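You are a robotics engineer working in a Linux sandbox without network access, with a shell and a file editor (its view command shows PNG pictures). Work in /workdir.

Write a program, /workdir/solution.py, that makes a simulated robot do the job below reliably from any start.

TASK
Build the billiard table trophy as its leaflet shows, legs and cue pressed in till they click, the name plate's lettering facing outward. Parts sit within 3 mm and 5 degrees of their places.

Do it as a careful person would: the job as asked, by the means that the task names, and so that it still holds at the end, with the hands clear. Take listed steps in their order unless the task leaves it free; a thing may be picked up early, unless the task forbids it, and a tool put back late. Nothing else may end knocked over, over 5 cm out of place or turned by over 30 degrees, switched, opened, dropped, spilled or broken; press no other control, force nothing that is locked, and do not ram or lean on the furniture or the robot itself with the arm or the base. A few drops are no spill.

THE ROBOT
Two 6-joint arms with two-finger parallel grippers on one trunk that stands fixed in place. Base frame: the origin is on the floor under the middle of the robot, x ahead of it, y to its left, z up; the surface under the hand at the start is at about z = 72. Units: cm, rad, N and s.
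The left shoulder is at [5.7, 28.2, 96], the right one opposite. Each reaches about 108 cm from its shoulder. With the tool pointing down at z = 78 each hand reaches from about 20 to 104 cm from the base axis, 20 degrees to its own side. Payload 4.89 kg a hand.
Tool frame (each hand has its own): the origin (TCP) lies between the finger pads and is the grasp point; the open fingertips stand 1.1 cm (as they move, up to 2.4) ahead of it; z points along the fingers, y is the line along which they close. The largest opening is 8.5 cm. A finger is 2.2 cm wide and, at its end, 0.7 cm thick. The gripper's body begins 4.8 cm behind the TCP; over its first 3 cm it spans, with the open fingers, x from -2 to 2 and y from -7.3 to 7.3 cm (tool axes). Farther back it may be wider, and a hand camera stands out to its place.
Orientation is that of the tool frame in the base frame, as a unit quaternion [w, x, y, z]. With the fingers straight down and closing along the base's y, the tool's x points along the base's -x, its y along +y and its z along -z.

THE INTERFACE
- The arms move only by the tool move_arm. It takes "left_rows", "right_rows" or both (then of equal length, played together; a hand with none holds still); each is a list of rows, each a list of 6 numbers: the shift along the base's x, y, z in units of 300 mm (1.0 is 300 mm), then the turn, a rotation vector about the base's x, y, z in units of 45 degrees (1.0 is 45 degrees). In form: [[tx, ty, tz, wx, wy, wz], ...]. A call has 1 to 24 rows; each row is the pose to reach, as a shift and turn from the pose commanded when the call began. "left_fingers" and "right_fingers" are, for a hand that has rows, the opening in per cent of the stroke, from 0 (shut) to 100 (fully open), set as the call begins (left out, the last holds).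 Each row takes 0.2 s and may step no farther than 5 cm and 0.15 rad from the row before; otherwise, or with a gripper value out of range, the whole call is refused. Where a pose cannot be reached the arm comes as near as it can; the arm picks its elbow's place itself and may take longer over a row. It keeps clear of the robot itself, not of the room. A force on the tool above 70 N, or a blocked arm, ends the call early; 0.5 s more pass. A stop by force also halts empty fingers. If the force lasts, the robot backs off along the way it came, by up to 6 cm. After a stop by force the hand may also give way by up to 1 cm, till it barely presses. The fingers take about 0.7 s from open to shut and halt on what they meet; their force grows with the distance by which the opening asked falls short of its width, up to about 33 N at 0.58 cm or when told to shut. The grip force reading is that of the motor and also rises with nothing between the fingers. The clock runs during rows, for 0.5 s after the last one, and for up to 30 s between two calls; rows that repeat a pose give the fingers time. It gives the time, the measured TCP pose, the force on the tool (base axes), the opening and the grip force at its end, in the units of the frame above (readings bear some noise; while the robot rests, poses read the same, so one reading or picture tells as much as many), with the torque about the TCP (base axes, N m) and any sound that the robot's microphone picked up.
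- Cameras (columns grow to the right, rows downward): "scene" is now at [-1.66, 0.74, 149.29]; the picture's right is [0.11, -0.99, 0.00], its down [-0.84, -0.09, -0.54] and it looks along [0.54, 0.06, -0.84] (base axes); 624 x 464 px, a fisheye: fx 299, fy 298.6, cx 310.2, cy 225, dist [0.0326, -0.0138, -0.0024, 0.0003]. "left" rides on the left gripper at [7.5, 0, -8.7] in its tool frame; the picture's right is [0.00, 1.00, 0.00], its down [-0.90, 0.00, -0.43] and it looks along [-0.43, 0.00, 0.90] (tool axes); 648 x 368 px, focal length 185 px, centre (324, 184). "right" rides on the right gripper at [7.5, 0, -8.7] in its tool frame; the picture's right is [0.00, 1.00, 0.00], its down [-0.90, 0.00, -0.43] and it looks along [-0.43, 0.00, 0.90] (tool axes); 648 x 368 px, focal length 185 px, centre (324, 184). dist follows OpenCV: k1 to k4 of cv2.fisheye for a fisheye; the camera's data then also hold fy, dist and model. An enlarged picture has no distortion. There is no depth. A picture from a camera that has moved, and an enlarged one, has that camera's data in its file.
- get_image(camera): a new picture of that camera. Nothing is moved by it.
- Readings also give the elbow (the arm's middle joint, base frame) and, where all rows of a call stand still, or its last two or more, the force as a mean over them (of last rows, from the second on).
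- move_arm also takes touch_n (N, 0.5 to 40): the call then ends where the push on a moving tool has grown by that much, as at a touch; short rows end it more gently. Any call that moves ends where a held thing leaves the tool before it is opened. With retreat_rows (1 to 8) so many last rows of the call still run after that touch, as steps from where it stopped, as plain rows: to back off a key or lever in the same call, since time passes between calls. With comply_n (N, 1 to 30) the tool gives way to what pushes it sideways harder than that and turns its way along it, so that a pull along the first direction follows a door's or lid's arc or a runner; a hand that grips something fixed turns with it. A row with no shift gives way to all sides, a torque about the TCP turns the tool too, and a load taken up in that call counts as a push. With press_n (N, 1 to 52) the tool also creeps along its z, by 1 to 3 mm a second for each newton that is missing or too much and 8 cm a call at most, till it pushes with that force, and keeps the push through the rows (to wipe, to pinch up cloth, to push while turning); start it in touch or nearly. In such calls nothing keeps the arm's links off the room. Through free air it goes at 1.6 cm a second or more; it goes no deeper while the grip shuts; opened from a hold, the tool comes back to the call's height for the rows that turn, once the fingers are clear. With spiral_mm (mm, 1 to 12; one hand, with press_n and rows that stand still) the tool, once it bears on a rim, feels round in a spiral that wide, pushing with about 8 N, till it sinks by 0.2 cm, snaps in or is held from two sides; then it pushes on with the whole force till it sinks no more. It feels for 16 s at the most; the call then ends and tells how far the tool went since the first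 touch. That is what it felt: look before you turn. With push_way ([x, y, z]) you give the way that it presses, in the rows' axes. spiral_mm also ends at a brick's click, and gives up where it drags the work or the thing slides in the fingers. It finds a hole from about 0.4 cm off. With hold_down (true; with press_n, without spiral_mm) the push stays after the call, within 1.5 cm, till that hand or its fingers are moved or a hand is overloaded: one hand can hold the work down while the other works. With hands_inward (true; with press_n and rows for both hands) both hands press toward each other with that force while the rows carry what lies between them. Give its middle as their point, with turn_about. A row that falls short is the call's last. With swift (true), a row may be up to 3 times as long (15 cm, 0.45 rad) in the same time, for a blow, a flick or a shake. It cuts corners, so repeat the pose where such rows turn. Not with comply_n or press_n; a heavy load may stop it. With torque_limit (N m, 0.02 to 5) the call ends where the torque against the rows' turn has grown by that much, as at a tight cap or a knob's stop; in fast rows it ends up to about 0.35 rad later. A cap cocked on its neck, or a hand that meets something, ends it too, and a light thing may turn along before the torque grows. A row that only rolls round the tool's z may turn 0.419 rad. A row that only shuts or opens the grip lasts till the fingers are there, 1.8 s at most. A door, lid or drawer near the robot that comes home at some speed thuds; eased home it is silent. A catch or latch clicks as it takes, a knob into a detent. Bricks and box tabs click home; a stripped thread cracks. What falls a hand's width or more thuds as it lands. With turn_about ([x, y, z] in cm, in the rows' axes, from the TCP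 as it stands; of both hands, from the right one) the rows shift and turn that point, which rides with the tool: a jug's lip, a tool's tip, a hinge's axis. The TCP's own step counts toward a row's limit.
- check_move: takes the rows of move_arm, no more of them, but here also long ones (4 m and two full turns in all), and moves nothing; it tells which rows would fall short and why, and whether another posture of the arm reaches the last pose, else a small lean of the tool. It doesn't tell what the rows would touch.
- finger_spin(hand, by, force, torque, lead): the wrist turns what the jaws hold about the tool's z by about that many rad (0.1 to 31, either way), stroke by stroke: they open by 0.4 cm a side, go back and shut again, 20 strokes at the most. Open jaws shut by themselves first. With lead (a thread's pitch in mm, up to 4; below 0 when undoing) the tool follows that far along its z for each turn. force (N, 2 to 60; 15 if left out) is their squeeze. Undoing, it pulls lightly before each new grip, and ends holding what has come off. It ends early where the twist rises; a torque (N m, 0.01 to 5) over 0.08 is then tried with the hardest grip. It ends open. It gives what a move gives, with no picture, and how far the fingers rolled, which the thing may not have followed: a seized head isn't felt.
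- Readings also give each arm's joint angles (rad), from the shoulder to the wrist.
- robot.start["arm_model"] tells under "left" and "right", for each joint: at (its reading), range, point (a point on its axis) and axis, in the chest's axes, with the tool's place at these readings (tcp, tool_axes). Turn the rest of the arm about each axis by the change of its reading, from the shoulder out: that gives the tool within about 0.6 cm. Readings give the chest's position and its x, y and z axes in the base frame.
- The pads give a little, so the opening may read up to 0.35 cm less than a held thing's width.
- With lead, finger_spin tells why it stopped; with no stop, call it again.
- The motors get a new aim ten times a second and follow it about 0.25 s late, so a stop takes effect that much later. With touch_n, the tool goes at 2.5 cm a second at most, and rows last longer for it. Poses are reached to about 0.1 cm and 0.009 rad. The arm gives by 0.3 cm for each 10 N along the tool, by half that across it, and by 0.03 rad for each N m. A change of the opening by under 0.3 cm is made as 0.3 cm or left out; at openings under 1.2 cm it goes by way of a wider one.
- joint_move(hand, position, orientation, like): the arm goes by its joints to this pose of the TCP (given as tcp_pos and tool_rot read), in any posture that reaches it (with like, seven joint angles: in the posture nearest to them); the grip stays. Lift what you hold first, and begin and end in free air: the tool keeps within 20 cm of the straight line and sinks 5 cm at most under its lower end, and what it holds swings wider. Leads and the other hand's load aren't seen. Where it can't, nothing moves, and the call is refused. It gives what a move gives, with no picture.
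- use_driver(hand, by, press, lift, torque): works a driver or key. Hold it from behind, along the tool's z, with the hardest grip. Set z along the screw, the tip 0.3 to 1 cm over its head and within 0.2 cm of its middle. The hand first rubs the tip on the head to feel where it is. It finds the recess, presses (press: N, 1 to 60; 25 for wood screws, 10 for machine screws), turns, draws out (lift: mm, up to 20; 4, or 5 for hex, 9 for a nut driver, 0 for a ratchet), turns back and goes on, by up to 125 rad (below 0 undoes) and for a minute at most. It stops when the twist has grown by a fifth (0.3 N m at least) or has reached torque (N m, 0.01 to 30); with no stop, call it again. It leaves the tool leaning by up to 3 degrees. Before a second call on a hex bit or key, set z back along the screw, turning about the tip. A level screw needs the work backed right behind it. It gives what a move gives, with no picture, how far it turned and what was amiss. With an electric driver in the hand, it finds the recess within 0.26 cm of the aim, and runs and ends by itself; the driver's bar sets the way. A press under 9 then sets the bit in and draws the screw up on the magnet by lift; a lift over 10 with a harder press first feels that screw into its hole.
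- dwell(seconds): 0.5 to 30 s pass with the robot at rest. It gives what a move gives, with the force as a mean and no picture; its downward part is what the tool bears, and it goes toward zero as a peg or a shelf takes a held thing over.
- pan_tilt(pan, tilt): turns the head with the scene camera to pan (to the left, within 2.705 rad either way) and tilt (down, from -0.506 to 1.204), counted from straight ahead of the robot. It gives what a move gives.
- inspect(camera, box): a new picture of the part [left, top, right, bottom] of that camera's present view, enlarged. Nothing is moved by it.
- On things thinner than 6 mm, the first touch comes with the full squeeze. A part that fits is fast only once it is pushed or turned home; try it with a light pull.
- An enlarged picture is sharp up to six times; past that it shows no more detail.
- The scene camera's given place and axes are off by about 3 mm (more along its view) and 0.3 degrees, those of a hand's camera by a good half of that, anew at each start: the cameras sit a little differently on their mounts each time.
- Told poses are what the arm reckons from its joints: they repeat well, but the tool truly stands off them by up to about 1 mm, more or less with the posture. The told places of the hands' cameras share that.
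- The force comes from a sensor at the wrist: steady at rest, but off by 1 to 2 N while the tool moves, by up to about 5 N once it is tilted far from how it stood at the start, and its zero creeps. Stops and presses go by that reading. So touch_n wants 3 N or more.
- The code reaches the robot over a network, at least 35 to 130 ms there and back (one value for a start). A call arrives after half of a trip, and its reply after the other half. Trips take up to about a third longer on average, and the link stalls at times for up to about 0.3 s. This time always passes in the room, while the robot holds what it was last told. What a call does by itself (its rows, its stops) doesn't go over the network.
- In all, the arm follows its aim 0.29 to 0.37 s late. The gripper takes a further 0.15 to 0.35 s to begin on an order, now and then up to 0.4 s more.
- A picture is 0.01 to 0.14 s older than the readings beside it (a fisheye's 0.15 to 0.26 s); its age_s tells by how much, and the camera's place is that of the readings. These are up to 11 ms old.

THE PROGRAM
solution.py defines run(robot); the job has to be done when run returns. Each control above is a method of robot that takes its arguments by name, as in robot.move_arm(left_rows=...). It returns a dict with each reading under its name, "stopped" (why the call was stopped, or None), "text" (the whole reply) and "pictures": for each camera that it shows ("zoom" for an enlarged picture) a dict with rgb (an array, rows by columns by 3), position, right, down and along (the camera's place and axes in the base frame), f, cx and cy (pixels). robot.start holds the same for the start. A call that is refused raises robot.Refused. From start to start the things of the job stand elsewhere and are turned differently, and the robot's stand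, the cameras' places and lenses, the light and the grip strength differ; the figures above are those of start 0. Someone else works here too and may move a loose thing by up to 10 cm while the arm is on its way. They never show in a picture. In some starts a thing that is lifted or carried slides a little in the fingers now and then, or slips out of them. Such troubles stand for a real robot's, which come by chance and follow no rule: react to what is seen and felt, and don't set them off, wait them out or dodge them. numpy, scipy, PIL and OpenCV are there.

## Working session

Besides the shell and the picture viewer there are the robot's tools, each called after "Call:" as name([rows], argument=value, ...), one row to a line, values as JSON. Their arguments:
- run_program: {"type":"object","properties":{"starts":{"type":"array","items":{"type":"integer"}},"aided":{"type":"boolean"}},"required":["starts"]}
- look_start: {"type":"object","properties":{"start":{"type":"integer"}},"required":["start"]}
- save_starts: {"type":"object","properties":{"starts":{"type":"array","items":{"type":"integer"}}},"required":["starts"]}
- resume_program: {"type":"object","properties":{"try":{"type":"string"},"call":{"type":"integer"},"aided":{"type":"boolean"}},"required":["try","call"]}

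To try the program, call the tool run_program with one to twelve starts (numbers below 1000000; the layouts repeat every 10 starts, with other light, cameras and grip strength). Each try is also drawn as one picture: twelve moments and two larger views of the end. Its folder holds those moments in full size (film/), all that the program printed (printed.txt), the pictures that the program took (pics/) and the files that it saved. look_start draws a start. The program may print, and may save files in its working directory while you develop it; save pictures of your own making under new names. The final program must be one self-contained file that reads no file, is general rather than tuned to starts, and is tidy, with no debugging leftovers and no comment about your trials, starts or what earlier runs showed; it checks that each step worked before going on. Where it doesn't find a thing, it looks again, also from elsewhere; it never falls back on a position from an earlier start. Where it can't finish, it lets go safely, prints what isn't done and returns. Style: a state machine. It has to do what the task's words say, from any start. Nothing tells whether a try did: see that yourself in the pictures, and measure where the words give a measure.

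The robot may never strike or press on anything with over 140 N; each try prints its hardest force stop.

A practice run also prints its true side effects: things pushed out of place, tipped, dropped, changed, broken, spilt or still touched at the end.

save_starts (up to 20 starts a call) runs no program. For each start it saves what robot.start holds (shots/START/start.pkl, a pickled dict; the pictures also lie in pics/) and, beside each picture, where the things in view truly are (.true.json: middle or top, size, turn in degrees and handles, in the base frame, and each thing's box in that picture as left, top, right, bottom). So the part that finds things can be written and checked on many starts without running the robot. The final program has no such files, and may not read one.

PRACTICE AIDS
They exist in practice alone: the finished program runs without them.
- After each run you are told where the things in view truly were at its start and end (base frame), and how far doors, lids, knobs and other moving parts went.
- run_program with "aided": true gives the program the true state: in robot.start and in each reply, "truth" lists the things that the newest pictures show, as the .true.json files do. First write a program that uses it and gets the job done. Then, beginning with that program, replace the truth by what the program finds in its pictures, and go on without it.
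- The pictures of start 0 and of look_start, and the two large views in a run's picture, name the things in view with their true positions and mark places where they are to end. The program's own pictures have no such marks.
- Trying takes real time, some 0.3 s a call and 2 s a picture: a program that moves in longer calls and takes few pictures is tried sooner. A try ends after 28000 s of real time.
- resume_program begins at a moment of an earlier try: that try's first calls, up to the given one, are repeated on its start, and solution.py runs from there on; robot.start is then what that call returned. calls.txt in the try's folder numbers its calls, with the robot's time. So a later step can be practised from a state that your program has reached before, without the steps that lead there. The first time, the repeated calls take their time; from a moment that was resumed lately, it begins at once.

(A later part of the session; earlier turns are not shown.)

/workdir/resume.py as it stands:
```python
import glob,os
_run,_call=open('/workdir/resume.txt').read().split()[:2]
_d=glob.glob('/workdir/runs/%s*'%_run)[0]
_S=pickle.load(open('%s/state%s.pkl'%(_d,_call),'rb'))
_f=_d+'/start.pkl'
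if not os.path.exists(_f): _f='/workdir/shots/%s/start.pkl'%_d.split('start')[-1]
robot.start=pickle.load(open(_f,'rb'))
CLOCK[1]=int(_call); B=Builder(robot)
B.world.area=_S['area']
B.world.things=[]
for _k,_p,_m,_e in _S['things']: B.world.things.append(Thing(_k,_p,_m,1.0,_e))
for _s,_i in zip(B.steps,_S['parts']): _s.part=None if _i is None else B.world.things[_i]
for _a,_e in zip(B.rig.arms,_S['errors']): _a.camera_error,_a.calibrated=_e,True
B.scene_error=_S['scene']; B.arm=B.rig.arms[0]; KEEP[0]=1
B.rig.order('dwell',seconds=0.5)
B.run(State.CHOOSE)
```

```bash
cd /workdir; sed -n 1,290p src/i_build.py
```

```text
# ---------------------------------------------------------------------------- the job

class State(Enum):
    SURVEY = auto()         # find the things with the head's camera
    CALIBRATE = auto()      # measure how the hands' cameras sit
    CHOOSE = auto()         # plan the next part's grip, or clear the way for it
    SEARCH = auto()         # look for a missing part with a hand's camera
    APPROACH = auto()       # measure the part from close by
    GRASP = auto()
    CARRY = auto()
    ALIGN = auto()          # measure the held part against the work
    INSERT = auto()
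    RELEASE = auto()
    PRESS = auto()
    CHECK = auto()          # measure the part in its place
    SET_ASIDE = auto()      # lay the held part on a spare place
    RECOVER = auto()        # after a slip or a knock
    REVIEW = auto()         # look over the whole trophy
    DONE = auto()


HEAD_AIM = (0.08, 0.82)
SURVEY_TILES = [(90, 60, 470, 440)] + [(u, v, u + 124, v + 124) for v in (240, 128) for u in (126, 354, 240)]
MOST_FAILURES = 12
GRIP_STORIES = [
    # how far a held part may have moved along and about the tool's axes, and how much that is favoured
    ([0.05, 0.1, 0.05, 0.015, 0.008, 0.015], 1.15),
    ([0.5, 0.1, 0.5, 0.015, 0.01, 0.015], 1.07),
    ([0.7, 0.1, 0.7, 0.03, 0.15, 0.03], 1.0),
]
TRIES = [(0, 0), (0, 0), (1, 0), (-1, 0), (2, 0), (-2, 0), (0, 1), (0, -1), (3, 0), (-3, 0)]


def change_between(A, B):
    """How far two poses differ, as the shift of a point some way out."""
    return np.dot(gap_between(A, B), [1, 8])


class Builder:
    """The state machine: each state is a method that does its work and names the next state."""

    def __init__(self, robot):
        self.rig, self.world, self.steps = Rig(robot), World(), leaflet_steps()
        self.scene_error = np.eye(4)
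        self.scene = self.arm = self.part = self.pick = self.place = None
        self.spots = []                     # where to look for a missing part
        self.aside = False                  # the part is taken only to get it out of the way
        self.tries = 0

    def run(self, state=State.SURVEY):
        while state is not State.DONE:
            note('==', state.name, self.step.name if self.step and state is State.CHOOSE else '')  # DBG
            if state is State.CHOOSE and self.plinth.exact: pickle.dump(dict(area=self.world.area, things=[(t.kind, t.pose, t.merit, t.exact) for t in self.world.things], parts=[self.world.things.index(s.part) if s.part else None for s in self.steps], errors=[a.camera_error for a in self.rig.arms], scene=self.scene_error, bench=self.rig.bench, views=[a.first_view.bench for a in self.rig.arms]), open('state%d.pkl' % CLOCK[1], 'wb'))  # DBG
            try:
                state = getattr(self, state.name.lower())()
            except (Interrupted, self.rig.robot.Refused) as trouble:
                state = self.failed(trouble, State.RECOVER)
        self.finish()

    # ---- what is known

    @property
    def step(self):
        return next((step for step in self.steps if step.part is None), None)

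    @property
    def plinth(self):
        return self.world.named('plinth')[0]

    @property
    def work(self):
        return self.world.named('plinth') + [step.part for step in self.steps if step.part]

    @property
    def goal(self):
        return self.plinth.pose @ self.step.seat

    def loose(self, *kinds):
        kinds = kinds or {step.kind for step in self.steps}
        return [thing for thing in self.world.named(*kinds) if thing not in self.work]

    def failed(self, why, state):
        """Counts a failure, and names the state that deals with it, or the way out after too many."""
        step = self.step or self.steps[-1]
        print(f'{step.name}: {why}')
        note('!!', why)  # DBG
        step.failures += 1
        if step.failures <= MOST_FAILURES:
            return state
        loaded = self.arm is not None and self.arm.loaded and self.arm.holding
        return State.SET_ASIDE if loaded and step.failures <= MOST_FAILURES + 2 else State.DONE

    def missed(self, thing, why):
        """Strikes out a thing that is not where it should be, and has it searched for round there."""
        self.world.things.remove(thing)
        self.spots = [thing.middle]
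        return self.failed(why, State.SEARCH)

    # ---- measuring

    def move_work(self, T):
        if self.place:
            self.place.goal = T @ inv(self.plinth.pose) @ self.place.goal
        self.plinth.pose = T
        for step in self.steps:
            if step.part:
                step.part.pose = T @ step.seat

    def measure_work(self, views):
        shape = assembly(*[step for step in self.steps if step.part])
        guess = flat(*self.plinth.pose[:2, 3], BENCH_Z, yaw_of(self.plinth.pose))
        for slack in (0.3, 1.5):
            sigma = [slack, slack, 0.08, 0.003, 0.003, slack / 20]
            fit = fit_shape(shape, guess, views, sigma, solids_of(self.world.but(*self.work)))
            note('  work q', fit.quality, 'moved', (inv(self.plinth.pose) @ fit.pose))  # DBG
            if fit.quality > 0.6:
                self.move_work(fit.pose)
                return True
        return False

    def measure_loose(self, thing, views, tilted=True):
        """Measures a thing from close by: as lying where it was found or, if that fits badly, as raised or tilted."""
        others, swing = self.world.but(thing), 0.6 / thing.shape.size
        found = judged(thing.kind, thing.pose, views, [0.5, 0.5, 0.06, 0.004, 0.004, swing], others)
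        if tilted:
            free = judged(thing.kind, found.pose, views, [0.4, 0.4, 0.35, 0.06, 0.06, swing], others)
            note('  near', thing.kind, found.pose, 'merit', found.merit, 'moved', found.middle - thing.middle, 'free', free.merit, free.middle - found.middle)  # DBG
            found = free if free.merit > 1.1 * found.merit else found
        if found.merit > 0.35 and found.seen > 0.3:
            thing.pose, thing.exact = found.pose, True
        return found.merit > 0.35

    def measure_held(self):
        """Brings the held part's pose in the hand up to date; gives the view if it showed the part."""
        arm, part, others = self.arm, self.part, self.world.but(self.part)
        part.pose = arm.pose @ self.pick.held
        frame = arm.pose @ pose((0, 0, tip_ahead(arm.width) - 0.6))
        view = arm.look(part.points, 1.5)
        fits = [judged(part.kind, part.pose, [view], sigma, others, frame) for sigma, _ in GRIP_STORIES]
        found = fits[np.argmax([fit.merit * favour for fit, (_, favour) in zip(fits, GRIP_STORIES)])]
        note('  held', fits.index(found), np.array([f.merit for f in fits]), inv(frame) @ found.pose @ inv(part.pose) @ frame)  # DBG
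        if found.merit < 0.55:
            wide = arm.look(part.points, 4.5)
            swings = [0] if part.kind in BALLS else deg(np.arange(-56, 57, 14))
            guesses = [frame @ pose(turn=(0, swing, 0)) @ inv(frame) @ part.pose for swing in swings]
            fits = [judged(part.kind, guess, [wide], [0.8, 0.15, 0.8, 0.07, 0.1, 0.07], others, frame) for guess in guesses]
            best = max(fits, key=lambda fit: fit.merit * (not overlaps(fit, others)))
            note('  wide', np.array([f.merit for f in fits]), inv(frame) @ best.pose @ inv(part.pose) @ frame)  # DBG
            if best.merit > 1.2 * found.merit and change_between(best.pose, found.pose) > 0.5:
                view = arm.look(best.points, 1.5)
                found = judged(part.kind, best.pose, [view], [0.3, 0.1, 0.3, 0.03, 0.05, 0.03], others, frame)
                note('  held again', found.merit, inv(frame) @ found.pose @ inv(part.pose) @ frame)  # DBG
        if found.merit < 0.35:
            arm.grip()
            return None
        part.pose, self.pick.held = found.pose, inv(arm.pose) @ found.pose
        return view

    def gauge(self):
        """Measures the held part and, from the same place, the work."""
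        view = self.measure_held()
        return view is not None and self.measure_work([self.arm.look(np.vstack([self.part.points, self.plinth.points]), 0.5), view])

    # ---- ways through the air

    def travel(self, arm, goal, width=None):
        """Takes the hand to the goal, the other one having made room."""
        for other in self.rig.arms:
            if other is not arm and gap_between(other.pose, other.parked)[0] > 2:
                self.follow(other, other.parked)
        self.follow(arm, goal, width)

    def follow(self, arm, goal, width=None):
        points = carry(self.pick.held, self.part.shape.points[::3]) if arm.loaded else np.zeros((0, 3))
        load = np.column_stack([points, 0.12 * np.linalg.norm(points, axis=1)])
        obstacles = self.world.obstacles(self.part if arm.loaded else None)
        corners, lack = route(arm, arm.pose, goal, max(arm.width, width or 0), load, obstacles)
        if lack > 0.5: note('  route', len(corners), 'top', max(c[2, 3] for c in corners), 'lack', lack, goal)  # DBG
        arm.move(*corners, width=width, step=3.5 if not arm.loaded else 1.5 if self.part.kind in BALLS else 2.5)

    def lookout(self, arm, tool, width):
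        """The tool's pose, raised till the hand is well clear."""
        obstacles = self.world.obstacles()
        for height in range(25):
            T = within_reach(arm, raised(tool, height))
            if obstacles.clearance(hand_balls(arm, T, width)) > 1.2:
                break
        return T

    def view_from_above(self, arm, spot, height, spin=0, tilt=0):
        """Takes the open hand to where its camera looks down on the spot."""
        yaw = deg(spin) - arm.posture(oriented(spot, 0)).spin
        tool = oriented(spot, yaw) @ pose(turn=(0, deg(tilt), 0)) @ pose((-2, 0, -height))
        self.travel(arm, self.lookout(arm, tool, STROKE), STROKE)

    def let_go(self):
        """Opens the fingers just enough, and draws them up clear of the part."""
        arm, part = self.arm, self.part
        arm.loaded = part.exact = False
        arm.grip(released(arm.width))
        arm.move(raised(arm.pose, max(4.5, part.points[:, 2].max() - arm.pose[2, 3] + 3.5)), step=0.6)

    # ---- planning

    def cheapest(self, parts, goals, arms=None, *left_out):
        """The best pick of any of the parts, for the goals or, with none given, for a spare place."""
        best = None
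        for part in parts:
            if not covered(part, self.world.but(part, *self.work, *left_out)):
                best = best_pick(arms or self.rig.arms, part, goals or self.spare_places(part),
                                 self.world.obstacles(part, *left_out), best.cost if best else np.inf) or best
        return best

    def clearing(self, parts):
        """A pick that frees one of the parts or its place: of a loose thing in the way, or of the part itself."""
        for part in parts:
            points = np.vstack([part.points, Thing(part.kind, self.goal).points])
            others = [other for other in self.loose() if other is not part and other.kind not in ('cue', 'plate')]
            for other in sorted(others, key=lambda other: other.solids.distances(points).min())[:4]:
                pick = self.cheapest([part], [self.goal], None, other) and self.cheapest([other], None)
                if pick:
                    return pick
        return self.cheapest(parts, None)

    def spare_places(self, thing):
        """Poses in which the thing can wait: a ball in a hole of the holder, all else on a free part of the bench."""
        others = solids_of(self.world.but(thing, *self.world.named('holder')))
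        seats = [holder.pose @ seat for holder in self.world.named('holder') for seat in IN_HOLDER[BALLS[0]]]
        seats = [seat for seat in seats if thing.kind in BALLS and others.distances(seat[None, :3, 3]).min() > 2.5]
        places = bench_grid([self.world.area[0] + 12, (80, 45)], 4.0).reshape(-1, 3)
        room = solids_of(self.world.but(thing)).distances(places + Z).min(0)
        fitness = np.minimum(room, thing.shape.size + 7) - 0.04 * np.linalg.norm(places - thing.middle, axis=1)
        rest = resting(thing.kind, LYING if thing.kind in TURNED else UPRIGHT)
        return seats or [flat(*places[fitness.argmax()], yaw) @ rest for yaw in np.arange(8) * deg(45)]

    def aim(self, height):
        """The tool's pose that has the part so far above its place, or beside it after a failed try."""
        tool = self.place.tool(self.pick.held, height)
        across = unit(tool[:3, 1] * [1, 1, 0])
        return shifted(tool, self.step.play * np.dot(TRIES[self.tries], [np.cross(Z, across), across]))

    def height_left(self):
        """How far the held part is above where it is let go."""
        return self.step.misfit(self.arm.pose @ self.pick.held, self.place.goal)[:, 2].max() - self.place.drop

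    # ---- the states

    def survey(self):
        for arm in self.rig.arms:
            if self.world.things:
                self.follow(arm, arm.parked)
            else:
                arm.move(raised(arm.pose, arm.parked[2, 3] - arm.pose[2, 3]), arm.parked)
        self.rig.order('pan_tilt', pan=HEAD_AIM[0], tilt=HEAD_AIM[1])
        self.rig.order('dwell', seconds=0.5)
        tiles = [self.rig.enlarged('scene', box) for box in SURVEY_TILES]
        self.scene = View(merged(tiles, 1400), self.rig.bench, self.scene_error)
        if not self.world.things:
            self.world.area = bench_area(self.scene)
        self.world.forget_moved(self.scene, *self.work)
        known = list(self.world.things)  # DBG
        doubtful = self.world.discover(self.scene, self.world.area)
        note('  ', ' '.join('%s(%.0f %.0f %.0f)%.0f' % (t.kind[:2] + t.kind[-1], *t.middle, 100 * t.merit) for t in self.world.but(*known)))  # DBG
        KEEP[0] = 1  # DBG
        sweep = bench_grid([self.world.area[0] + 10, (98, 58)], 22).reshape(-1, 3)
        self.spots = [thing.middle for thing in doubtful if self.step and thing.kind == self.step.kind][:4] + list(sweep)
        if not self.world.named('plinth'):
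            return self.failed('the plinth is not to be seen', State.SURVEY)
        return State.CHOOSE if all(arm.calibrated for arm in self.rig.arms) else State.CALIBRATE

    def calibrate(self):
        before = self.plinth.middle
        for arm in self.rig.arms:
            views, fits = [], []
            for height, spin, tilt in ((13, -110, 0), (11, 0, 0), (9, 0, -25), (13, 110, 0)):
                self.view_from_above(arm, self.plinth.middle, height, spin, tilt)
                view = arm.look(self.plinth.points)
                fit = fit_shape(SHAPES['plinth'], self.plinth.pose, [view], [0.6, 0.6, 0.3, 0.006, 0.006, 0.02],
                                solids_of(self.world.but(self.plinth)))
                if fit.quality > 0.4:
                    views.append(view)
                    fits.append(fit)
            if len(fits) < 3 or max(gap_between(fit.pose, fits[-1].pose)[0] for fit in fits) > 1.2:
                self.world.things.remove(self.plinth)
                return self.failed('the plinth has moved', State.SURVEY)
            arm.camera_error, self.plinth.pose = camera_error(views, fits)
            arm.calibrated = self.plinth.exact = True
            note('  camera', arm.name, arm.camera_error, self.plinth.pose, np.array([f.quality for f in fits]))  # DBG
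        shift = pose((self.plinth.middle - before) * [1, 1, 0])
        self.scene_error = inv(self.scene.told) @ shift @ self.scene.camera
```

```bash
cd /workdir; sed -n 291,530p src/i_build.py
```

```text
        for thing in self.world.but(self.plinth):
            thing.pose = shift @ thing.pose
        return State.CHOOSE

    def choose(self):
        if self.step is None:
            return State.REVIEW
        if self.step.failures > MOST_FAILURES:
            return State.DONE
        parts = self.loose(self.step.kind)
        parts = [part for part in parts if support_level(part, [self.plinth]) > BENCH_Z] or parts
        if not parts:
            return State.SEARCH if self.spots else self.failed('not found', State.SURVEY)
        pick = self.cheapest(parts, [self.goal])
        self.pick, self.aside = pick or self.clearing(parts), pick is None
        if self.pick is None:
            self.spots, self.world.things = [part.middle for part in parts], self.world.but(*parts)
            return self.failed('no free grip', State.SEARCH)
        self.arm, self.part, self.place = self.pick.arm, self.pick.thing, None
        note('  pick', self.arm.name, self.part.kind, self.pick.tool, 'cost', self.pick.cost)  # DBG
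        return self.failed(f'the {self.part.kind} has to be moved first', State.APPROACH) if self.aside else State.APPROACH

    def search(self):
        step, spot = self.step, self.spots.pop(0) * [1, 1, 0] + BENCH_Z * Z
        self.arm = min(self.rig.arms, key=lambda arm: np.linalg.norm(arm.shoulder - spot))
        self.view_from_above(self.arm, spot, 14)
        area = spot[:2] + [[-13], [13]]
        view = self.arm.look(bench_grid(area, 13).reshape(-1, 3), tiles=3)
        KEEP[0] = 0  # DBG
        seated = judged(step.kind, self.goal, [view], [0.3, 0.3, 0.5, 0.05, 0.05, 0.03], self.world.things)
        known = len(self.world.things)
        if seated.merit > 0.45 and not overlaps(seated, self.world.but(*self.work)):
            KEEP[0] = 1  # DBG
            self.world.things.append(seated)
            self.part, self.tries = seated, 0
            return State.CHECK
        self.world.discover(view, area, {step.kind for step in self.steps if step.part is None})
        KEEP[0] = 1  # DBG
        return State.CHOOSE if self.spots or len(self.world.things) > known else State.SURVEY

    def approach(self):
        pick, arm, part = self.pick, self.arm, self.part
        self.travel(arm, self.lookout(arm, pick.backed(6), pick.opening), pick.opening)
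        views = [arm.look(part.points, 1.5), arm.look(part.points, 8)]
        if not self.measure_loose(part, views[:1]):
            self.world.refuted.append(part)
            return self.missed(part, 'not where it was')
        if part.kind == 'plate':
            part.pose = read_plate(views[0], part.pose)
        for other in self.world.but(part, *self.work):
            if not other.exact and other.solids.distances(part.points).min() < 6 and other.shape.size < 16:
                self.measure_loose(other, views, tilted=False)
        self.pick = self.cheapest([part], None if self.aside else [self.goal], [arm])
        if self.pick is None:
            return self.failed('no free grip from here', State.CHOOSE)
        note('  pick', self.pick.tool, 'cost', self.pick.cost, 'open', self.pick.opening)  # DBG
        return State.GRASP

    def grasp(self):
        pick, arm = self.pick, self.arm
        self.travel(arm, pick.backed(4.5), pick.opening)
        if not arm.feel(pick.backed(1.5), step=0.4):
            arm.settle(pick.backed(1.5))
            arm.feel(pick.tool)
        if gap_between(arm.pose, pick.tool)[0] < 0.3:
            arm.grip(0)
            note('  down', inv(pick.tool) @ arm.pose, 'width', arm.width, pick.width, arm.reading('grasp_force'), arm.reading('ft_force'))  # DBG
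            if arm.holding and abs(arm.width + 0.1 - pick.width) < 0.4:
                pick.held = shifted(pick.held, -(inv(pick.tool) @ arm.pose)[:3, 3] * [1, 0, 1])
                self.spots, self.tries, self.step.home, arm.loaded = [], 0, False, True
                arm.move(raised(arm.pose, 2.7), step=0.5)
                return State.SET_ASIDE if self.aside else State.CARRY
            arm.grip(pick.opening)
        note('  short', inv(pick.tool) @ arm.pose)  # DBG
        arm.move(pick.backed(2), pick.backed(4.5), step=1.0)
        return self.failed('no grip', State.APPROACH)

    def carry(self):
        pick, arm, part = self.pick, self.arm, self.part
        if self.measure_held() is None:
            return self.failed('not to be made out in the hand', State.SET_ASIDE)
        self.place = best_place(arm, part.kind, pick.held, arm.width, [self.goal], self.world.obstacles(part))
        if self.place is None:
            return self.failed('cannot be put in as it is held', State.SET_ASIDE)
        note('  place', self.place.tool(pick.held), 'drop', self.place.drop, 'cost', self.place.cost)  # DBG
        self.travel(arm, self.place.tool(pick.held, self.step.entry + 2.5))
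        return State.ALIGN

    def align(self):
        arm, height = self.arm, self.step.entry + 0.5
        for _ in range(3):
            before = self.aim(height)
            if not self.gauge():
                return self.failed('not to be made out over the work', State.SET_ASIDE)
            if change_between(self.place.held, self.pick.held) > 1.2:
                return self.failed('it has slid in the fingers', State.CARRY)
            target = self.aim(height)
            arm.move(raised(target, max(0, arm.pose[2, 3] - target[2, 3])), step=0.5)
            if not arm.feel(target, step=0.4):
                arm.settle(target)
            note('  aligned', self.step.misfit(arm.pose @ self.pick.held, self.place.goal).ravel())  # DBG
            if change_between(before, target) < 0.4:
                break
        return State.INSERT

    def insert(self):
        arm, step = self.arm, self.step
        wanted = 0.45 if step.kind in TURNED else 0.15
        for force in (4.0, 9.0):
            arm.feel(self.aim(self.place.drop or -0.25), force)
            note('  insert', force, 'left', self.height_left(), step.misfit(arm.pose @ self.pick.held, self.place.goal).ravel(), arm.reading('ft_force'))  # DBG
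            if self.height_left() < wanted:
                break
        self.gauge()
        note('  gauged', step.misfit(arm.pose @ self.pick.held, self.place.goal).ravel())  # DBG
        if self.height_left() < wanted + 0.1:
            if step.kind == 'cue':
                step.home = arm.push(52)
            return State.RELEASE
        arm.move(raised(arm.pose, max(0.8, step.entry + 0.8 - self.height_left())), step=0.3)
        self.tries += 1
        return State.ALIGN if self.tries < len(TRIES) else self.failed('does not go in', State.SET_ASIDE)

    def release(self):
        self.part.pose, self.tries = self.place.goal, 0
        self.let_go()
        return State.CHECK

    def press(self):
        arm, step, part = self.arm, self.step, self.part
        if part.kind == 'leg':
            width, point = 1.2, LEG_SHOULDER * Z
        elif part.kind == 'cue':
            width, point = 2.0, (part.shape.high[2] - 4.8 - tip_ahead(2.0)) * Z
        else:
            mark = step.marks[step.misfit(part.pose, self.goal)[:, 2].argmax()]
            width, point = 0.0, (0.7 * mark[0], 0.7 * mark[1], BEAM_TOP if part.kind == 'beam' else part.shape.high[2])
        spot, obstacles = carry(part.pose, point) + tip_ahead(width) * Z, self.world.obstacles(part)
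        tools = [oriented(spot, yaw) for yaw in np.arange(12) * deg(30)]
        tool = max(tools, key=lambda T: obstacles.clearance(hand_balls(arm, T, width)) - 0.2 * abs(arm.posture(T).spin))
        above = raised(tool, part.points[:, 2].max() + tip_ahead(width) + 1.5 - tool[2, 3])
        self.travel(arm, above, width)
        arm.settle(above)
        arm.feel(raised(tool, -0.5))
        if abs(arm.pose[2, 3] - tool[2, 3]) < 0.6:
            snapped = arm.push(52 if part.kind in TURNED else 14)
            felt = arm.pose[2, 3] - tip_ahead(width) - carry(self.goal, point)[2]
            step.home = snapped if part.kind in TURNED else felt < 0.2
            note('  pressed', snapped, 'felt', felt)  # DBG
        arm.move(above, step=1.0)
        self.tries += 1
        return State.CHECK

    def check(self):
        step, part, arm = self.step, self.part, self.arm
        arm.move(self.lookout(arm, raised(arm.pose, 1.5), STROKE), width=STROKE)
        for slack in (1, 2.5):
            views = [arm.look(part.points, 1.5), arm.look(np.vstack([part.points, self.plinth.points]), 0.5)]
            self.measure_work(views)
            sigma = slack * np.array([0.2, 0.2, 0.04 if part.kind in BALLS else 0.25, 0.03, 0.03, 0.02])
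            found = judged(part.kind, self.goal, views[:1], sigma, self.world.but(part))
            note('  placed', inv(self.goal) @ found.pose, 'merit', found.merit, step.misfit(found.pose, self.goal).ravel())  # DBG
            if found.merit > 0.35 or slack > 1:
                break
            self.view_from_above(arm, found.middle, 7, 0, -20)
        if found.merit < 0.3:
            return self.missed(part, 'not in its place')
        part.pose, part.exact = read_plate(views[0], found.pose) if part.kind == 'plate' else found.pose, True
        misfit = step.misfit(part.pose, self.goal)
        beside, high = np.linalg.norm(misfit[:, :2], axis=1).max(), misfit[:, 2].max()
        if step.home if part.kind in TURNED else beside < 0.3 and high < (0.35 if step.home else 0.2):
            part.pose, step.part = self.goal, part
            return State.CHOOSE
        if beside < 0.4 and high < step.entry and self.tries < 3 and part.kind not in BALLS:
            return State.PRESS
        return self.failed('sits badly', State.CHOOSE)

    def set_aside(self):
        arm, part, held = self.arm, self.part, self.pick.held
        goals = self.spare_places(part)
        place = best_place(arm, part.kind, held, arm.width, goals, self.world.obstacles(part))
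        if place:
            tool = place.tool(held)
        else:
            tool = oriented(goals[0][:3, 3], yaw_and_tilt(arm.pose)[0])
            tool = raised(tool, BENCH_Z - Thing(part.kind, tool @ held).points[:, 2].min())
        self.travel(arm, raised(tool, 3))
        arm.feel(raised(tool, -1.0), step=0.3)
        part.pose = arm.pose @ held
        self.let_go()
        self.world.things.remove(part)
        self.spots = [part.middle]
        return State.SEARCH

    def recover(self):
        arm = self.rig.mover
        self.rig.order('dwell', seconds=1.0)
        dropped, arm.loaded = arm.loaded and not arm.holding, arm.loaded and arm.holding
        arm.feel(within_reach(arm, raised(arm.pose, 2.5)), 15, 0.5)
        if dropped:
            self.part.pose = arm.pose @ self.pick.held
            state = self.missed(self.part, 'slipped out of the fingers')
            self.spots += [arm.last_hold[:3, 3]] * int(gap_between(arm.last_hold, arm.pose)[0] > 12)
            return state
        if self.arm is not None and self.arm.loaded:
            return State.SET_ASIDE if self.aside else State.CARRY
        return State.SURVEY

    def review(self):
        self.view_from_above(self.arm, self.plinth.middle + 8 * Z, 10, 0, -15)
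        view = self.arm.look(np.vstack([thing.points for thing in self.work]), tiles=2)
        self.measure_work([view])
        for step in self.steps:
            part = step.part
            found = judged(part.kind, part.pose, [view], [0.1, 0.1, 0.1, 0.01, 0.01, 0.01], self.world.but(part))
            note('  review', step.name, found.merit, found.seen, step.misfit(found.pose, part.pose).ravel())  # DBG
            if found.seen > 0.5 and found.merit < 0.15:
                step.part = None
                return self.missed(part, 'no longer in its place')
        return State.DONE

    def finish(self):
        """Sets down what is still held, takes the hands clear and tells what is left undone."""
        for arm in self.rig.arms:
            try:
                if arm.loaded:
                    arm.loaded = False
                    arm.feel(raised(arm.pose, BENCH_Z - arm.pose[2, 3]), step=0.4)
                    self.let_go()
                self.follow(arm, arm.parked)
            except (Interrupted, self.rig.robot.Refused) as trouble:
                print(f'The {arm.name} hand is not parked: {trouble}')
        missing = [step.name for step in self.steps if step.part is None]
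        print('Not done: ' + ', '.join(missing) if missing else 'The trophy is built.')


def run(robot):
    if 'arm_model' not in robot.start or robot.start['time_s'] > 1: return exec(open('/workdir/resume.py').read(), globals(), locals())  # DBG
    pickle.dump(dict(robot.start), open('start.pkl', 'wb'))  # DBG
    Builder(robot).run()
```

```bash
cd /workdir; cat odd.py ov.py st.py resume.py; sed -n 1,80p dbg.py; ls runs; python3 odd.py 016
```

```text
"""odd.py RUN : the unusual lines of a log, with what follows a failure"""
import sys,glob,re
import numpy as np
for d in sorted(glob.glob(f'/workdir/runs/{sys.argv[1]}*')):
    print('##',d.split('/')[-1]); L=open(d+'/log.txt').read().split('\n'); step=''; snaps=0
    for i,l in enumerate(L):
        w=l.split()
        if len(w)<3: continue
        if w[2]=='==' and w[3]=='CHOOSE': step=' '.join(w[4:])
        nums=lambda s:[float(x) for x in re.findall(r'-?\d+\.\d*',s)]
        show=False
        if w[2] in('!!','STOP','wide','short','gone','pressed') : show=not(w[2]=='pressed' and w[3]=='True')
        if w[2]=='HEARD':
            snaps+='snap' in l; show='snap' not in l
        if w[2]=='found' : show=True
        if w[2]=='held' and w[3]!='again':
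            v=nums(l[l.index('('):]); m=nums(l[l.index('['):l.index(']')]); show=max(m)<0.5 or max(map(abs,v[:3]))>0.3 or max(map(abs,v[3:5]))>3
        if w[2]=='held' and w[3]=='again': show=True
        if w[2]=='work': show=float(w[4])<0.7
        if w[2]=='route': show=float(w[7])>1.0
        if w[2]=='near': m=float(w[w.index('merit')+1]); show=m<0.5
        if w[2]=='placed': m=float(w[w.index('merit')+1]); show=m<0.45
        if w[2]=='insert' and w[3]=='9.00': show=float(w[5])>0.3
        if show:
            if w[2]=='wide': l=l[:l.index('[')]+'%.2f '%max(nums(l[l.index('['):l.index(']')]))+l[l.index('('):]
            if w[2]=='STOP': l=l[:80]
            print(l[:3],step[:12].ljust(12),' '.join(l.split()[2:])[:120])
    print('snaps',snaps)
"""ov.py run:call:kind[:index[:view]] ... -> /tmp/m.png, and prints quality/seen/colour"""
from dbg import *
ims=[];cache={}
for a in sys.argv[1:]:
    run,call,kind,*k=a.split(':'); k=[int(x) for x in k]+[None,None]
    if run not in cache: cache[run]=records(run)
    recs=[x for x in cache[run] if x['call']==int(call) and str(x['kind']).startswith(kind)]
    def q(rec):
        vs=views(run,rec); f=C.fit_shape(shape(rec['kind']),rec['pose'],vs,np.array(rec['sigma'])*0.02,solids(rec['blockers']),rec['frame']); return f
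    rec=recs[k[0]] if k[0] is not None else max(recs,key=lambda r:q(r).quality)
    f=q(rec); v=views(run,rec)[k[1] or 0]; txt=''
    if rec['kind'] in C.SHAPES:
        sk,col=C.probes(rec['kind'],tuple(np.rint(3*C.unit(v.eye-C.carry(f.pose,shape(rec['kind']).middle))@f.pose[:3,:3])))[:2]
        P=C.carry(f.pose,sk); sh=v.shows(v.project(P))&~(solids(rec['blockers'])+v.blockers).hide(P+0.2*C.unit(v.eye-P),v.eye); m=v.match(P,col)
        txt='shown %.2f '%sh.mean()+' '.join('c%d:%d:%.2f'%(c,(sh&(col==c)).sum(),m[sh&(col==c)].mean()) for c in np.unique(col[sh]))
    print(a,'q %.2f seen %.2f'%(f.quality,f.seen),txt)
    ims.append(overlay(C,v,[(shape(rec['kind']),rec['pose'],solids(rec['blockers']))],1))
stack([ims[i:i+2] for i in range(0,len(ims),2)],'/tmp/m.png')
"""offline Builder from a dumped state"""
import pickle,glob,types
from devlib import *
C=core()
def builder(run,call):
    d=glob.glob(f'/workdir/runs/{run}*')[0]
    S=pickle.load(open(f'{d}/state{call}.pkl','rb'))
    robot=types.SimpleNamespace(start=pickle.load(open(sorted(glob.glob('/workdir/shots/*/start.pkl'))[0],'rb')))
    B=C.Builder(robot)
    B.world.area=S['area']; B.world.things=[C.Thing(k,p,m,1.0,e) for k,p,m,e in S['things']]
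    for s,i in zip(B.steps,S['parts']): s.part=None if i is None else B.world.things[i]
    return B
import glob,os
_run,_call=open('/workdir/resume.txt').read().split()[:2]
_d=glob.glob('/workdir/runs/%s*'%_run)[0]
_S=pickle.load(open('%s/state%s.pkl'%(_d,_call),'rb'))
_f=_d+'/start.pkl'
if not os.path.exists(_f): _f='/workdir/shots/%s/start.pkl'%_d.split('start')[-1]
robot.start=pickle.load(open(_f,'rb'))
CLOCK[1]=int(_call); B=Builder(robot)
B.world.area=_S['area']
B.world.things=[]
for _k,_p,_m,_e in _S['things']: B.world.things.append(Thing(_k,_p,_m,1.0,_e))
for _s,_i in zip(B.steps,_S['parts']): _s.part=None if _i is None else B.world.things[_i]
for _a,_e in zip(B.rig.arms,_S['errors']): _a.camera_error,_a.calibrated=_e,True
B.scene_error=_S['scene']; B.arm=B.rig.arms[0]; KEEP[0]=1
B.rig.order('dwell',seconds=0.5)
B.run(State.CHOOSE)
"""dbg.py RUN out idx...   draws recorded fits;  dbg.py RUN list [from to]"""
import sys,pickle,os
from devlib import *
C=core()
def rundir(r): return glob.glob(f'/workdir/runs/{r}*')[0] if not os.path.isdir(r) else r
def records(r):
    out=[]
    with open(rundir(r)+'/fits.pkl','rb') as f:
        while True:
            try: out.append(pickle.load(f))
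            except EOFError: return out
def solids(d): return C.Solids(d['poses'],d['halves'],d['kinds'])
def picfile(r,call):
    d=rundir(r); ids=[int(l.split()[0]) for l in open(d+'/calls.txt') if l.split()[3]=='inspect']
    fs=sorted(glob.glob(d+'/pics/*_zoom.png'),key=lambda f:int(os.path.basename(f).split('_')[0]))
    return fs[ids.index(call)-len(ids)]
def views(r,rec):
    out=[]
    for i,cam,bench,bl in rec['views']:
        f=[picfile(r,i)]
        v=C.View(load(f[0]),bench,blockers=solids(bl)); v.camera=cam; out.append(v)
    return out
def shape(kind):
    if kind in C.SHAPES: return C.SHAPES[kind]
    s=C.Shape().add(C.SHAPES['plinth'],np.eye(4))
    for st in C.leaflet_steps()[:kind+1]:
        if st.kind not in C.BALLS: s.add(C.SHAPES[st.kind],st.seat)
    return s.done()
def survey(r,first=None):
    d=rundir(r); L=[l.split() for l in open(d+'/calls.txt')]
    k=[i for i,l in enumerate(L) if l[3]=='pan_tilt'][first or 0]
    ids=[]
    for l in L[k+2:]:
        if l[3]!='inspect': break
        ids.append(int(l[0]))
    return C.View(C.merged([load(picfile(r,i)) for i in ids],1400),C.bench_colour(load(d+'/pics/000_scene.png')['rgb']))
if __name__=='__main__':
    r=sys.argv[1]; R=records(r)
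    if sys.argv[2]=='list':
        a,b=map(int,sys.argv[3:5])
        print(' '.join(f"{i}:{x['call']}:{x['kind']}" for i,x in enumerate(R) if a<=x['call']<=b))
    else:
        ims=[]
        for a in sys.argv[2:]:
            call,kind,*k=a.split(':'); k=int(k[0]) if k else 0
            rec=[x for x in R if x['call']==int(call) and str(x['kind']).startswith(kind)][-1]
            v=views(r,rec)[k]; ims.append(overlay(C,v,[(shape(rec['kind']),rec['pose'],solids(rec['blockers']))],1))
        stack([ims[i:i+2] for i in range(0,len(ims),2)],'/tmp/m.png')
002_start1
003_start0
004_start1
005_start0
005_start1
005_start2
005_start3
005_start4
005_start5
005_start6
005_start7
005_start8
005_start9
006_start9
007_start9
008_start2
009_start0
010_start0
011_start0
012_start3
013_start3
014_start3
015_start3
016_start0
016_start1
016_start2
016_start4
## 016_start0
287 right slate  STOP stopped in row 7 (right hand): the held thing left the tool;
287 right slate  !! it moved in the fingers
289 right slate  !! slipped out of the fingers
299 right slate  found end slate (85.16 -0.73 72.00 | -0.3 0.1 -90.0) 0.93
313 right slate  held 1 [0.48 0.9 0.9 ] (0.08 0.02 0.44 | -0.1 1.6 0.0)
394 right rail   held 2 [0.11 0.13 0.15] (0.25 0.18 -0.07 | 3.0 3.7 0.8)
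395 right rail   wide 0.42 (0.08 0.09 1.51 | 4.3 37.8 3.1)
396 right rail   held again 0.28 (0.07 0.09 1.47 | 4.3 38.0 3.2)
397 right rail   !! not to be made out in the hand
411 right rail   found short rail (56.47 -13.99 71.98 | 0.2 0.0 -0.3) 0.82
586 cue          near cue (84.73 38.71 72.51 | -0.1 0.1 -89.6) merit 0.46 moved [-0.11 0.07 -0.01] free 0.45 [ 0.02 -0.01 -0.09]
598 cue          held 0 [0.48 0.4 0.49] (0.03 -0.02 0.04 | -0.9 -0.2 -0.0)
599 cue          wide 0.46 (-0.16 -0.02 0.38 | -0.9 0.3 -0.1)
608 cue          wide 0.46 (1.11 0.09 0.22 | 0.5 -31.4 0.0)
617 cue          placed (0.02 -0.00 -0.26 | -0.7 0.2 -0.0) merit 0.44 [-0. -0.02 -0.26]
640 name plate   held 2 [0.51 0.51 0.72] (0.14 -0.00 0.40 | 0.0 15.8 0.2)
snaps 5
## 016_start1
 39 rear left le HEARD thud
 39 rear left le STOP stopped in row 10 (left hand): the held thing left the tool;
 39 rear left le !! it moved in the fingers
 41 rear left le !! slipped out of the fingers
 51 rear left le found leg (50.87 13.81 73.11 | 0.2 89.1 139.1) 0.79
127 front left l !! the leg has to be moved first
154 front left l found leg (43.79 19.91 73.00 | 0.0 89.0 45.3) 0.82
195 front right  !! the leg has to be moved first
218 front right  found leg (46.54 45.07 73.07 | -0.4 89.0 -0.4) 0.74
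555 red ball     short (-0.00 0.04 -1.27 | -0.1 -0.1 0.3)
556 red ball     !! no grip
613 cue          near cue (84.83 33.66 72.64 | 0.2 -0.1 -90.1) merit 0.43 moved [-0.03 -0.04 -0.05] free 0.44 [ 0.03 0.04 -0.14]
659 name plate   held 2 [0.59 0.51 0.71] (-0.01 0.01 0.56 | -0.4 15.4 -0.1)
snaps 5
## 016_start2
187 rear beam    STOP stopped in row 6 (right hand): the held thing left the tool;
187 rear beam    !! it moved in the fingers
189 rear beam    !! slipped out of the fingers
199 rear beam    found beam (50.07 -25.31 71.91 | 0.2 -0.0 -79.8) 0.84
293 right slate  STOP stopped in row 7 (left hand): the held thing left the tool; t
293 right slate  !! it moved in the fingers
295 right slate  !! slipped out of the fingers
305 right slate  found end slate (79.30 8.94 72.02 | -0.4 0.1 -101.6) 0.88
329 middle slate !! the red ball has to be moved first
357 middle slate found red ball (71.73 21.95 74.61 | -0.0 -0.1 -89.6) 0.72
452 rear rail    HEARD thud
452 rear rail    STOP stopped in row 8 (right hand): the held thing left the tool;
452 rear rail    !! it moved in the fingers
454 rear rail    !! slipped out of the fingers
464 rear rail    found long rail (70.04 -25.60 71.98 | -0.1 0.1 81.1) 0.84
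602 cue          near cue (82.41 27.06 72.67 | -0.1 -0.1 -89.8) merit 0.49 moved [-0.07 0.15 0.06] free 0.50 [-0.04 0.05 0.17]
615 cue          wide 0.54 (0.21 -0.05 -0.23 | -0.1 -0.5 -0.0)
snaps 5
## 016_start4
 71 rear right l near leg (51.61 10.03 73.05 | 0.0 89.1 88.6) merit 0.00 moved [-0.37 -0.07 -0.01] free 0.00 [-0.47 -0.06 -0.02]
 71 rear right l !! not where it was
 81 rear right l found leg (55.44 9.95 73.09 | 0.2 89.0 30.5) 0.82
163 front right  !! no free grip
173 front right  found leg (93.21 25.29 73.03 | 0.0 89.0 62.0) 0.72
176 front right  route 3 top 94.60 lack 1.55 (94.77 30.21 79.60 | -171.0 -30.0 -118.1)
185 front right  route 3 top 92.86 lack 1.32 (69.41 -5.97 82.29 | -176.7 59.6 154.1)
476 white ball   wide 0.60 (-0.04 0.05 0.04 | -0.1 0.0 -0.0)
517 yellow ball  !! not found
628 yellow ball  found yellow ball (90.94 3.23 72.95 | -0.0 -0.0 0.4) 0.80
662 cue          near cue (89.67 28.75 72.48 | -0.2 0.1 -89.4) merit 0.49 moved [-0. 0.09 0.04] free 0.49 [-0.01 0. -0.07]
683 cue          wide 0.58 (-0.69 -0.01 -0.26 | 0.1 7.4 -0.1)
692 cue          placed (-0.03 -0.04 -0.12 | -0.7 0.0 -0.0) merit 0.38 [-0.04 0.03 -0.12]
snaps 5
```

```bash
cd /workdir; python3 dbg.py 016_start1 list 540 560; sed -n '/^54[0-9] /p;/^55[0-9] /p;/^56[0-9] /p' runs/016_start1/log.txt; python3 ov.py 016_start0:586:cue:0 016_start0:598:cue 016_start4:692:cue 016_start0:396:short
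```

```text
252:542:white ball 253:542:white ball 254:542:white ball 255:543:12 256:548:12 257:548:white ball 258:551:red ball 259:551:red ball 260:559:red ball 261:559:red ball
540 855.0   aligned [0.04 0.   1.4 ]
540 855.0 == INSERT 
541 856.7   insert 4.00 left 0.01 [-0.05 -0.02  0.56] [0.0, -0.1, -0.1]
542 856.7   held 0 [0.56 0.56 0.56] (-0.03 -0.00 -0.02 | -0.0 0.0 0.0)
543 856.7   work q 0.76 moved (0.00 0.02 -0.01 | 0.0 -0.0 -0.0)
543 856.7   gauged [-0.04 -0.03  0.59]
543 856.7 == RELEASE 
545 861.2 == CHECK 
548 863.0   work q 0.78 moved (-0.03 0.00 0.00 | -0.0 0.1 0.1)
548 863.0   placed (0.03 -0.03 -0.00 | -0.0 -0.0 -0.0) merit 0.85 [-0.03 -0.02 -0.  ]
548 863.0 == CHOOSE red ball
548 863.0   pick left red ball (60.16 20.55 74.85 | -180.0 0.0 -105.0) cost 0.63
548 863.0 == APPROACH 
551 867.8   near red ball (60.05 20.42 72.97 | -0.0 -0.0 -0.5) merit 0.82 moved [-0.11 -0.13 -0.  ] free 0.83 [ 0.    0.02 -0.05]
551 867.8   pick (60.05 20.42 74.84 | 180.0 0.0 90.0) cost 0.64 open 3.10
551 867.8 == GRASP 
555 879.3   short (-0.00 0.04 -1.27 | -0.1 -0.1 0.3)
556 881.2 !! no grip
556 881.2 == APPROACH 
559 882.3   near red ball (60.02 20.31 72.97 | -0.0 -0.0 -0.2) merit 0.52 moved [-0.03 -0.11 -0.  ] free 0.63 [-0.02 -0.08 -0.15]
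559 882.3   pick (60.00 20.23 74.69 | 180.0 0.0 90.0) cost 0.64 open 3.10
559 882.3 == GRASP 
564 891.3   down (0.01 -0.01 -0.04 | -0.0 0.3 -0.2) width 2.18 2.20 30.70 [0.2, -0.3, 0.0]
565 893.4 == CARRY 
566 893.4   held 0 [0.74 0.73 0.73] (-0.04 0.05 -0.02 | -0.0 -0.0 -0.0)
566 893.4   place (68.66 4.74 83.82 | 180.0 0.0 177.4) drop 0.25 cost 0.55
568 900.2 == ALIGN 
569 900.2   held 0 [0.65 0.68 0.68] (-0.06 -0.00 -0.04 | -0.0 -0.0 0.0)
016_start0:586:cue:0 q 0.88 seen 0.91 shown 0.95 c1:4:1.00 c4:28:0.91 c5:7:0.16 c6:22:0.16
016_start0:598:cue q 0.85 seen 0.51 shown 0.88 c4:31:0.29 c5:3:0.05 c6:22:0.32
016_start4:692:cue q 0.86 seen 0.91 shown 0.92 c1:4:1.00 c4:26:0.71 c5:7:0.56 c6:22:0.07
016_start0:396:short q 0.49 seen 0.64 shown 0.91 c1:15:0.43 c2:43:0.70
```

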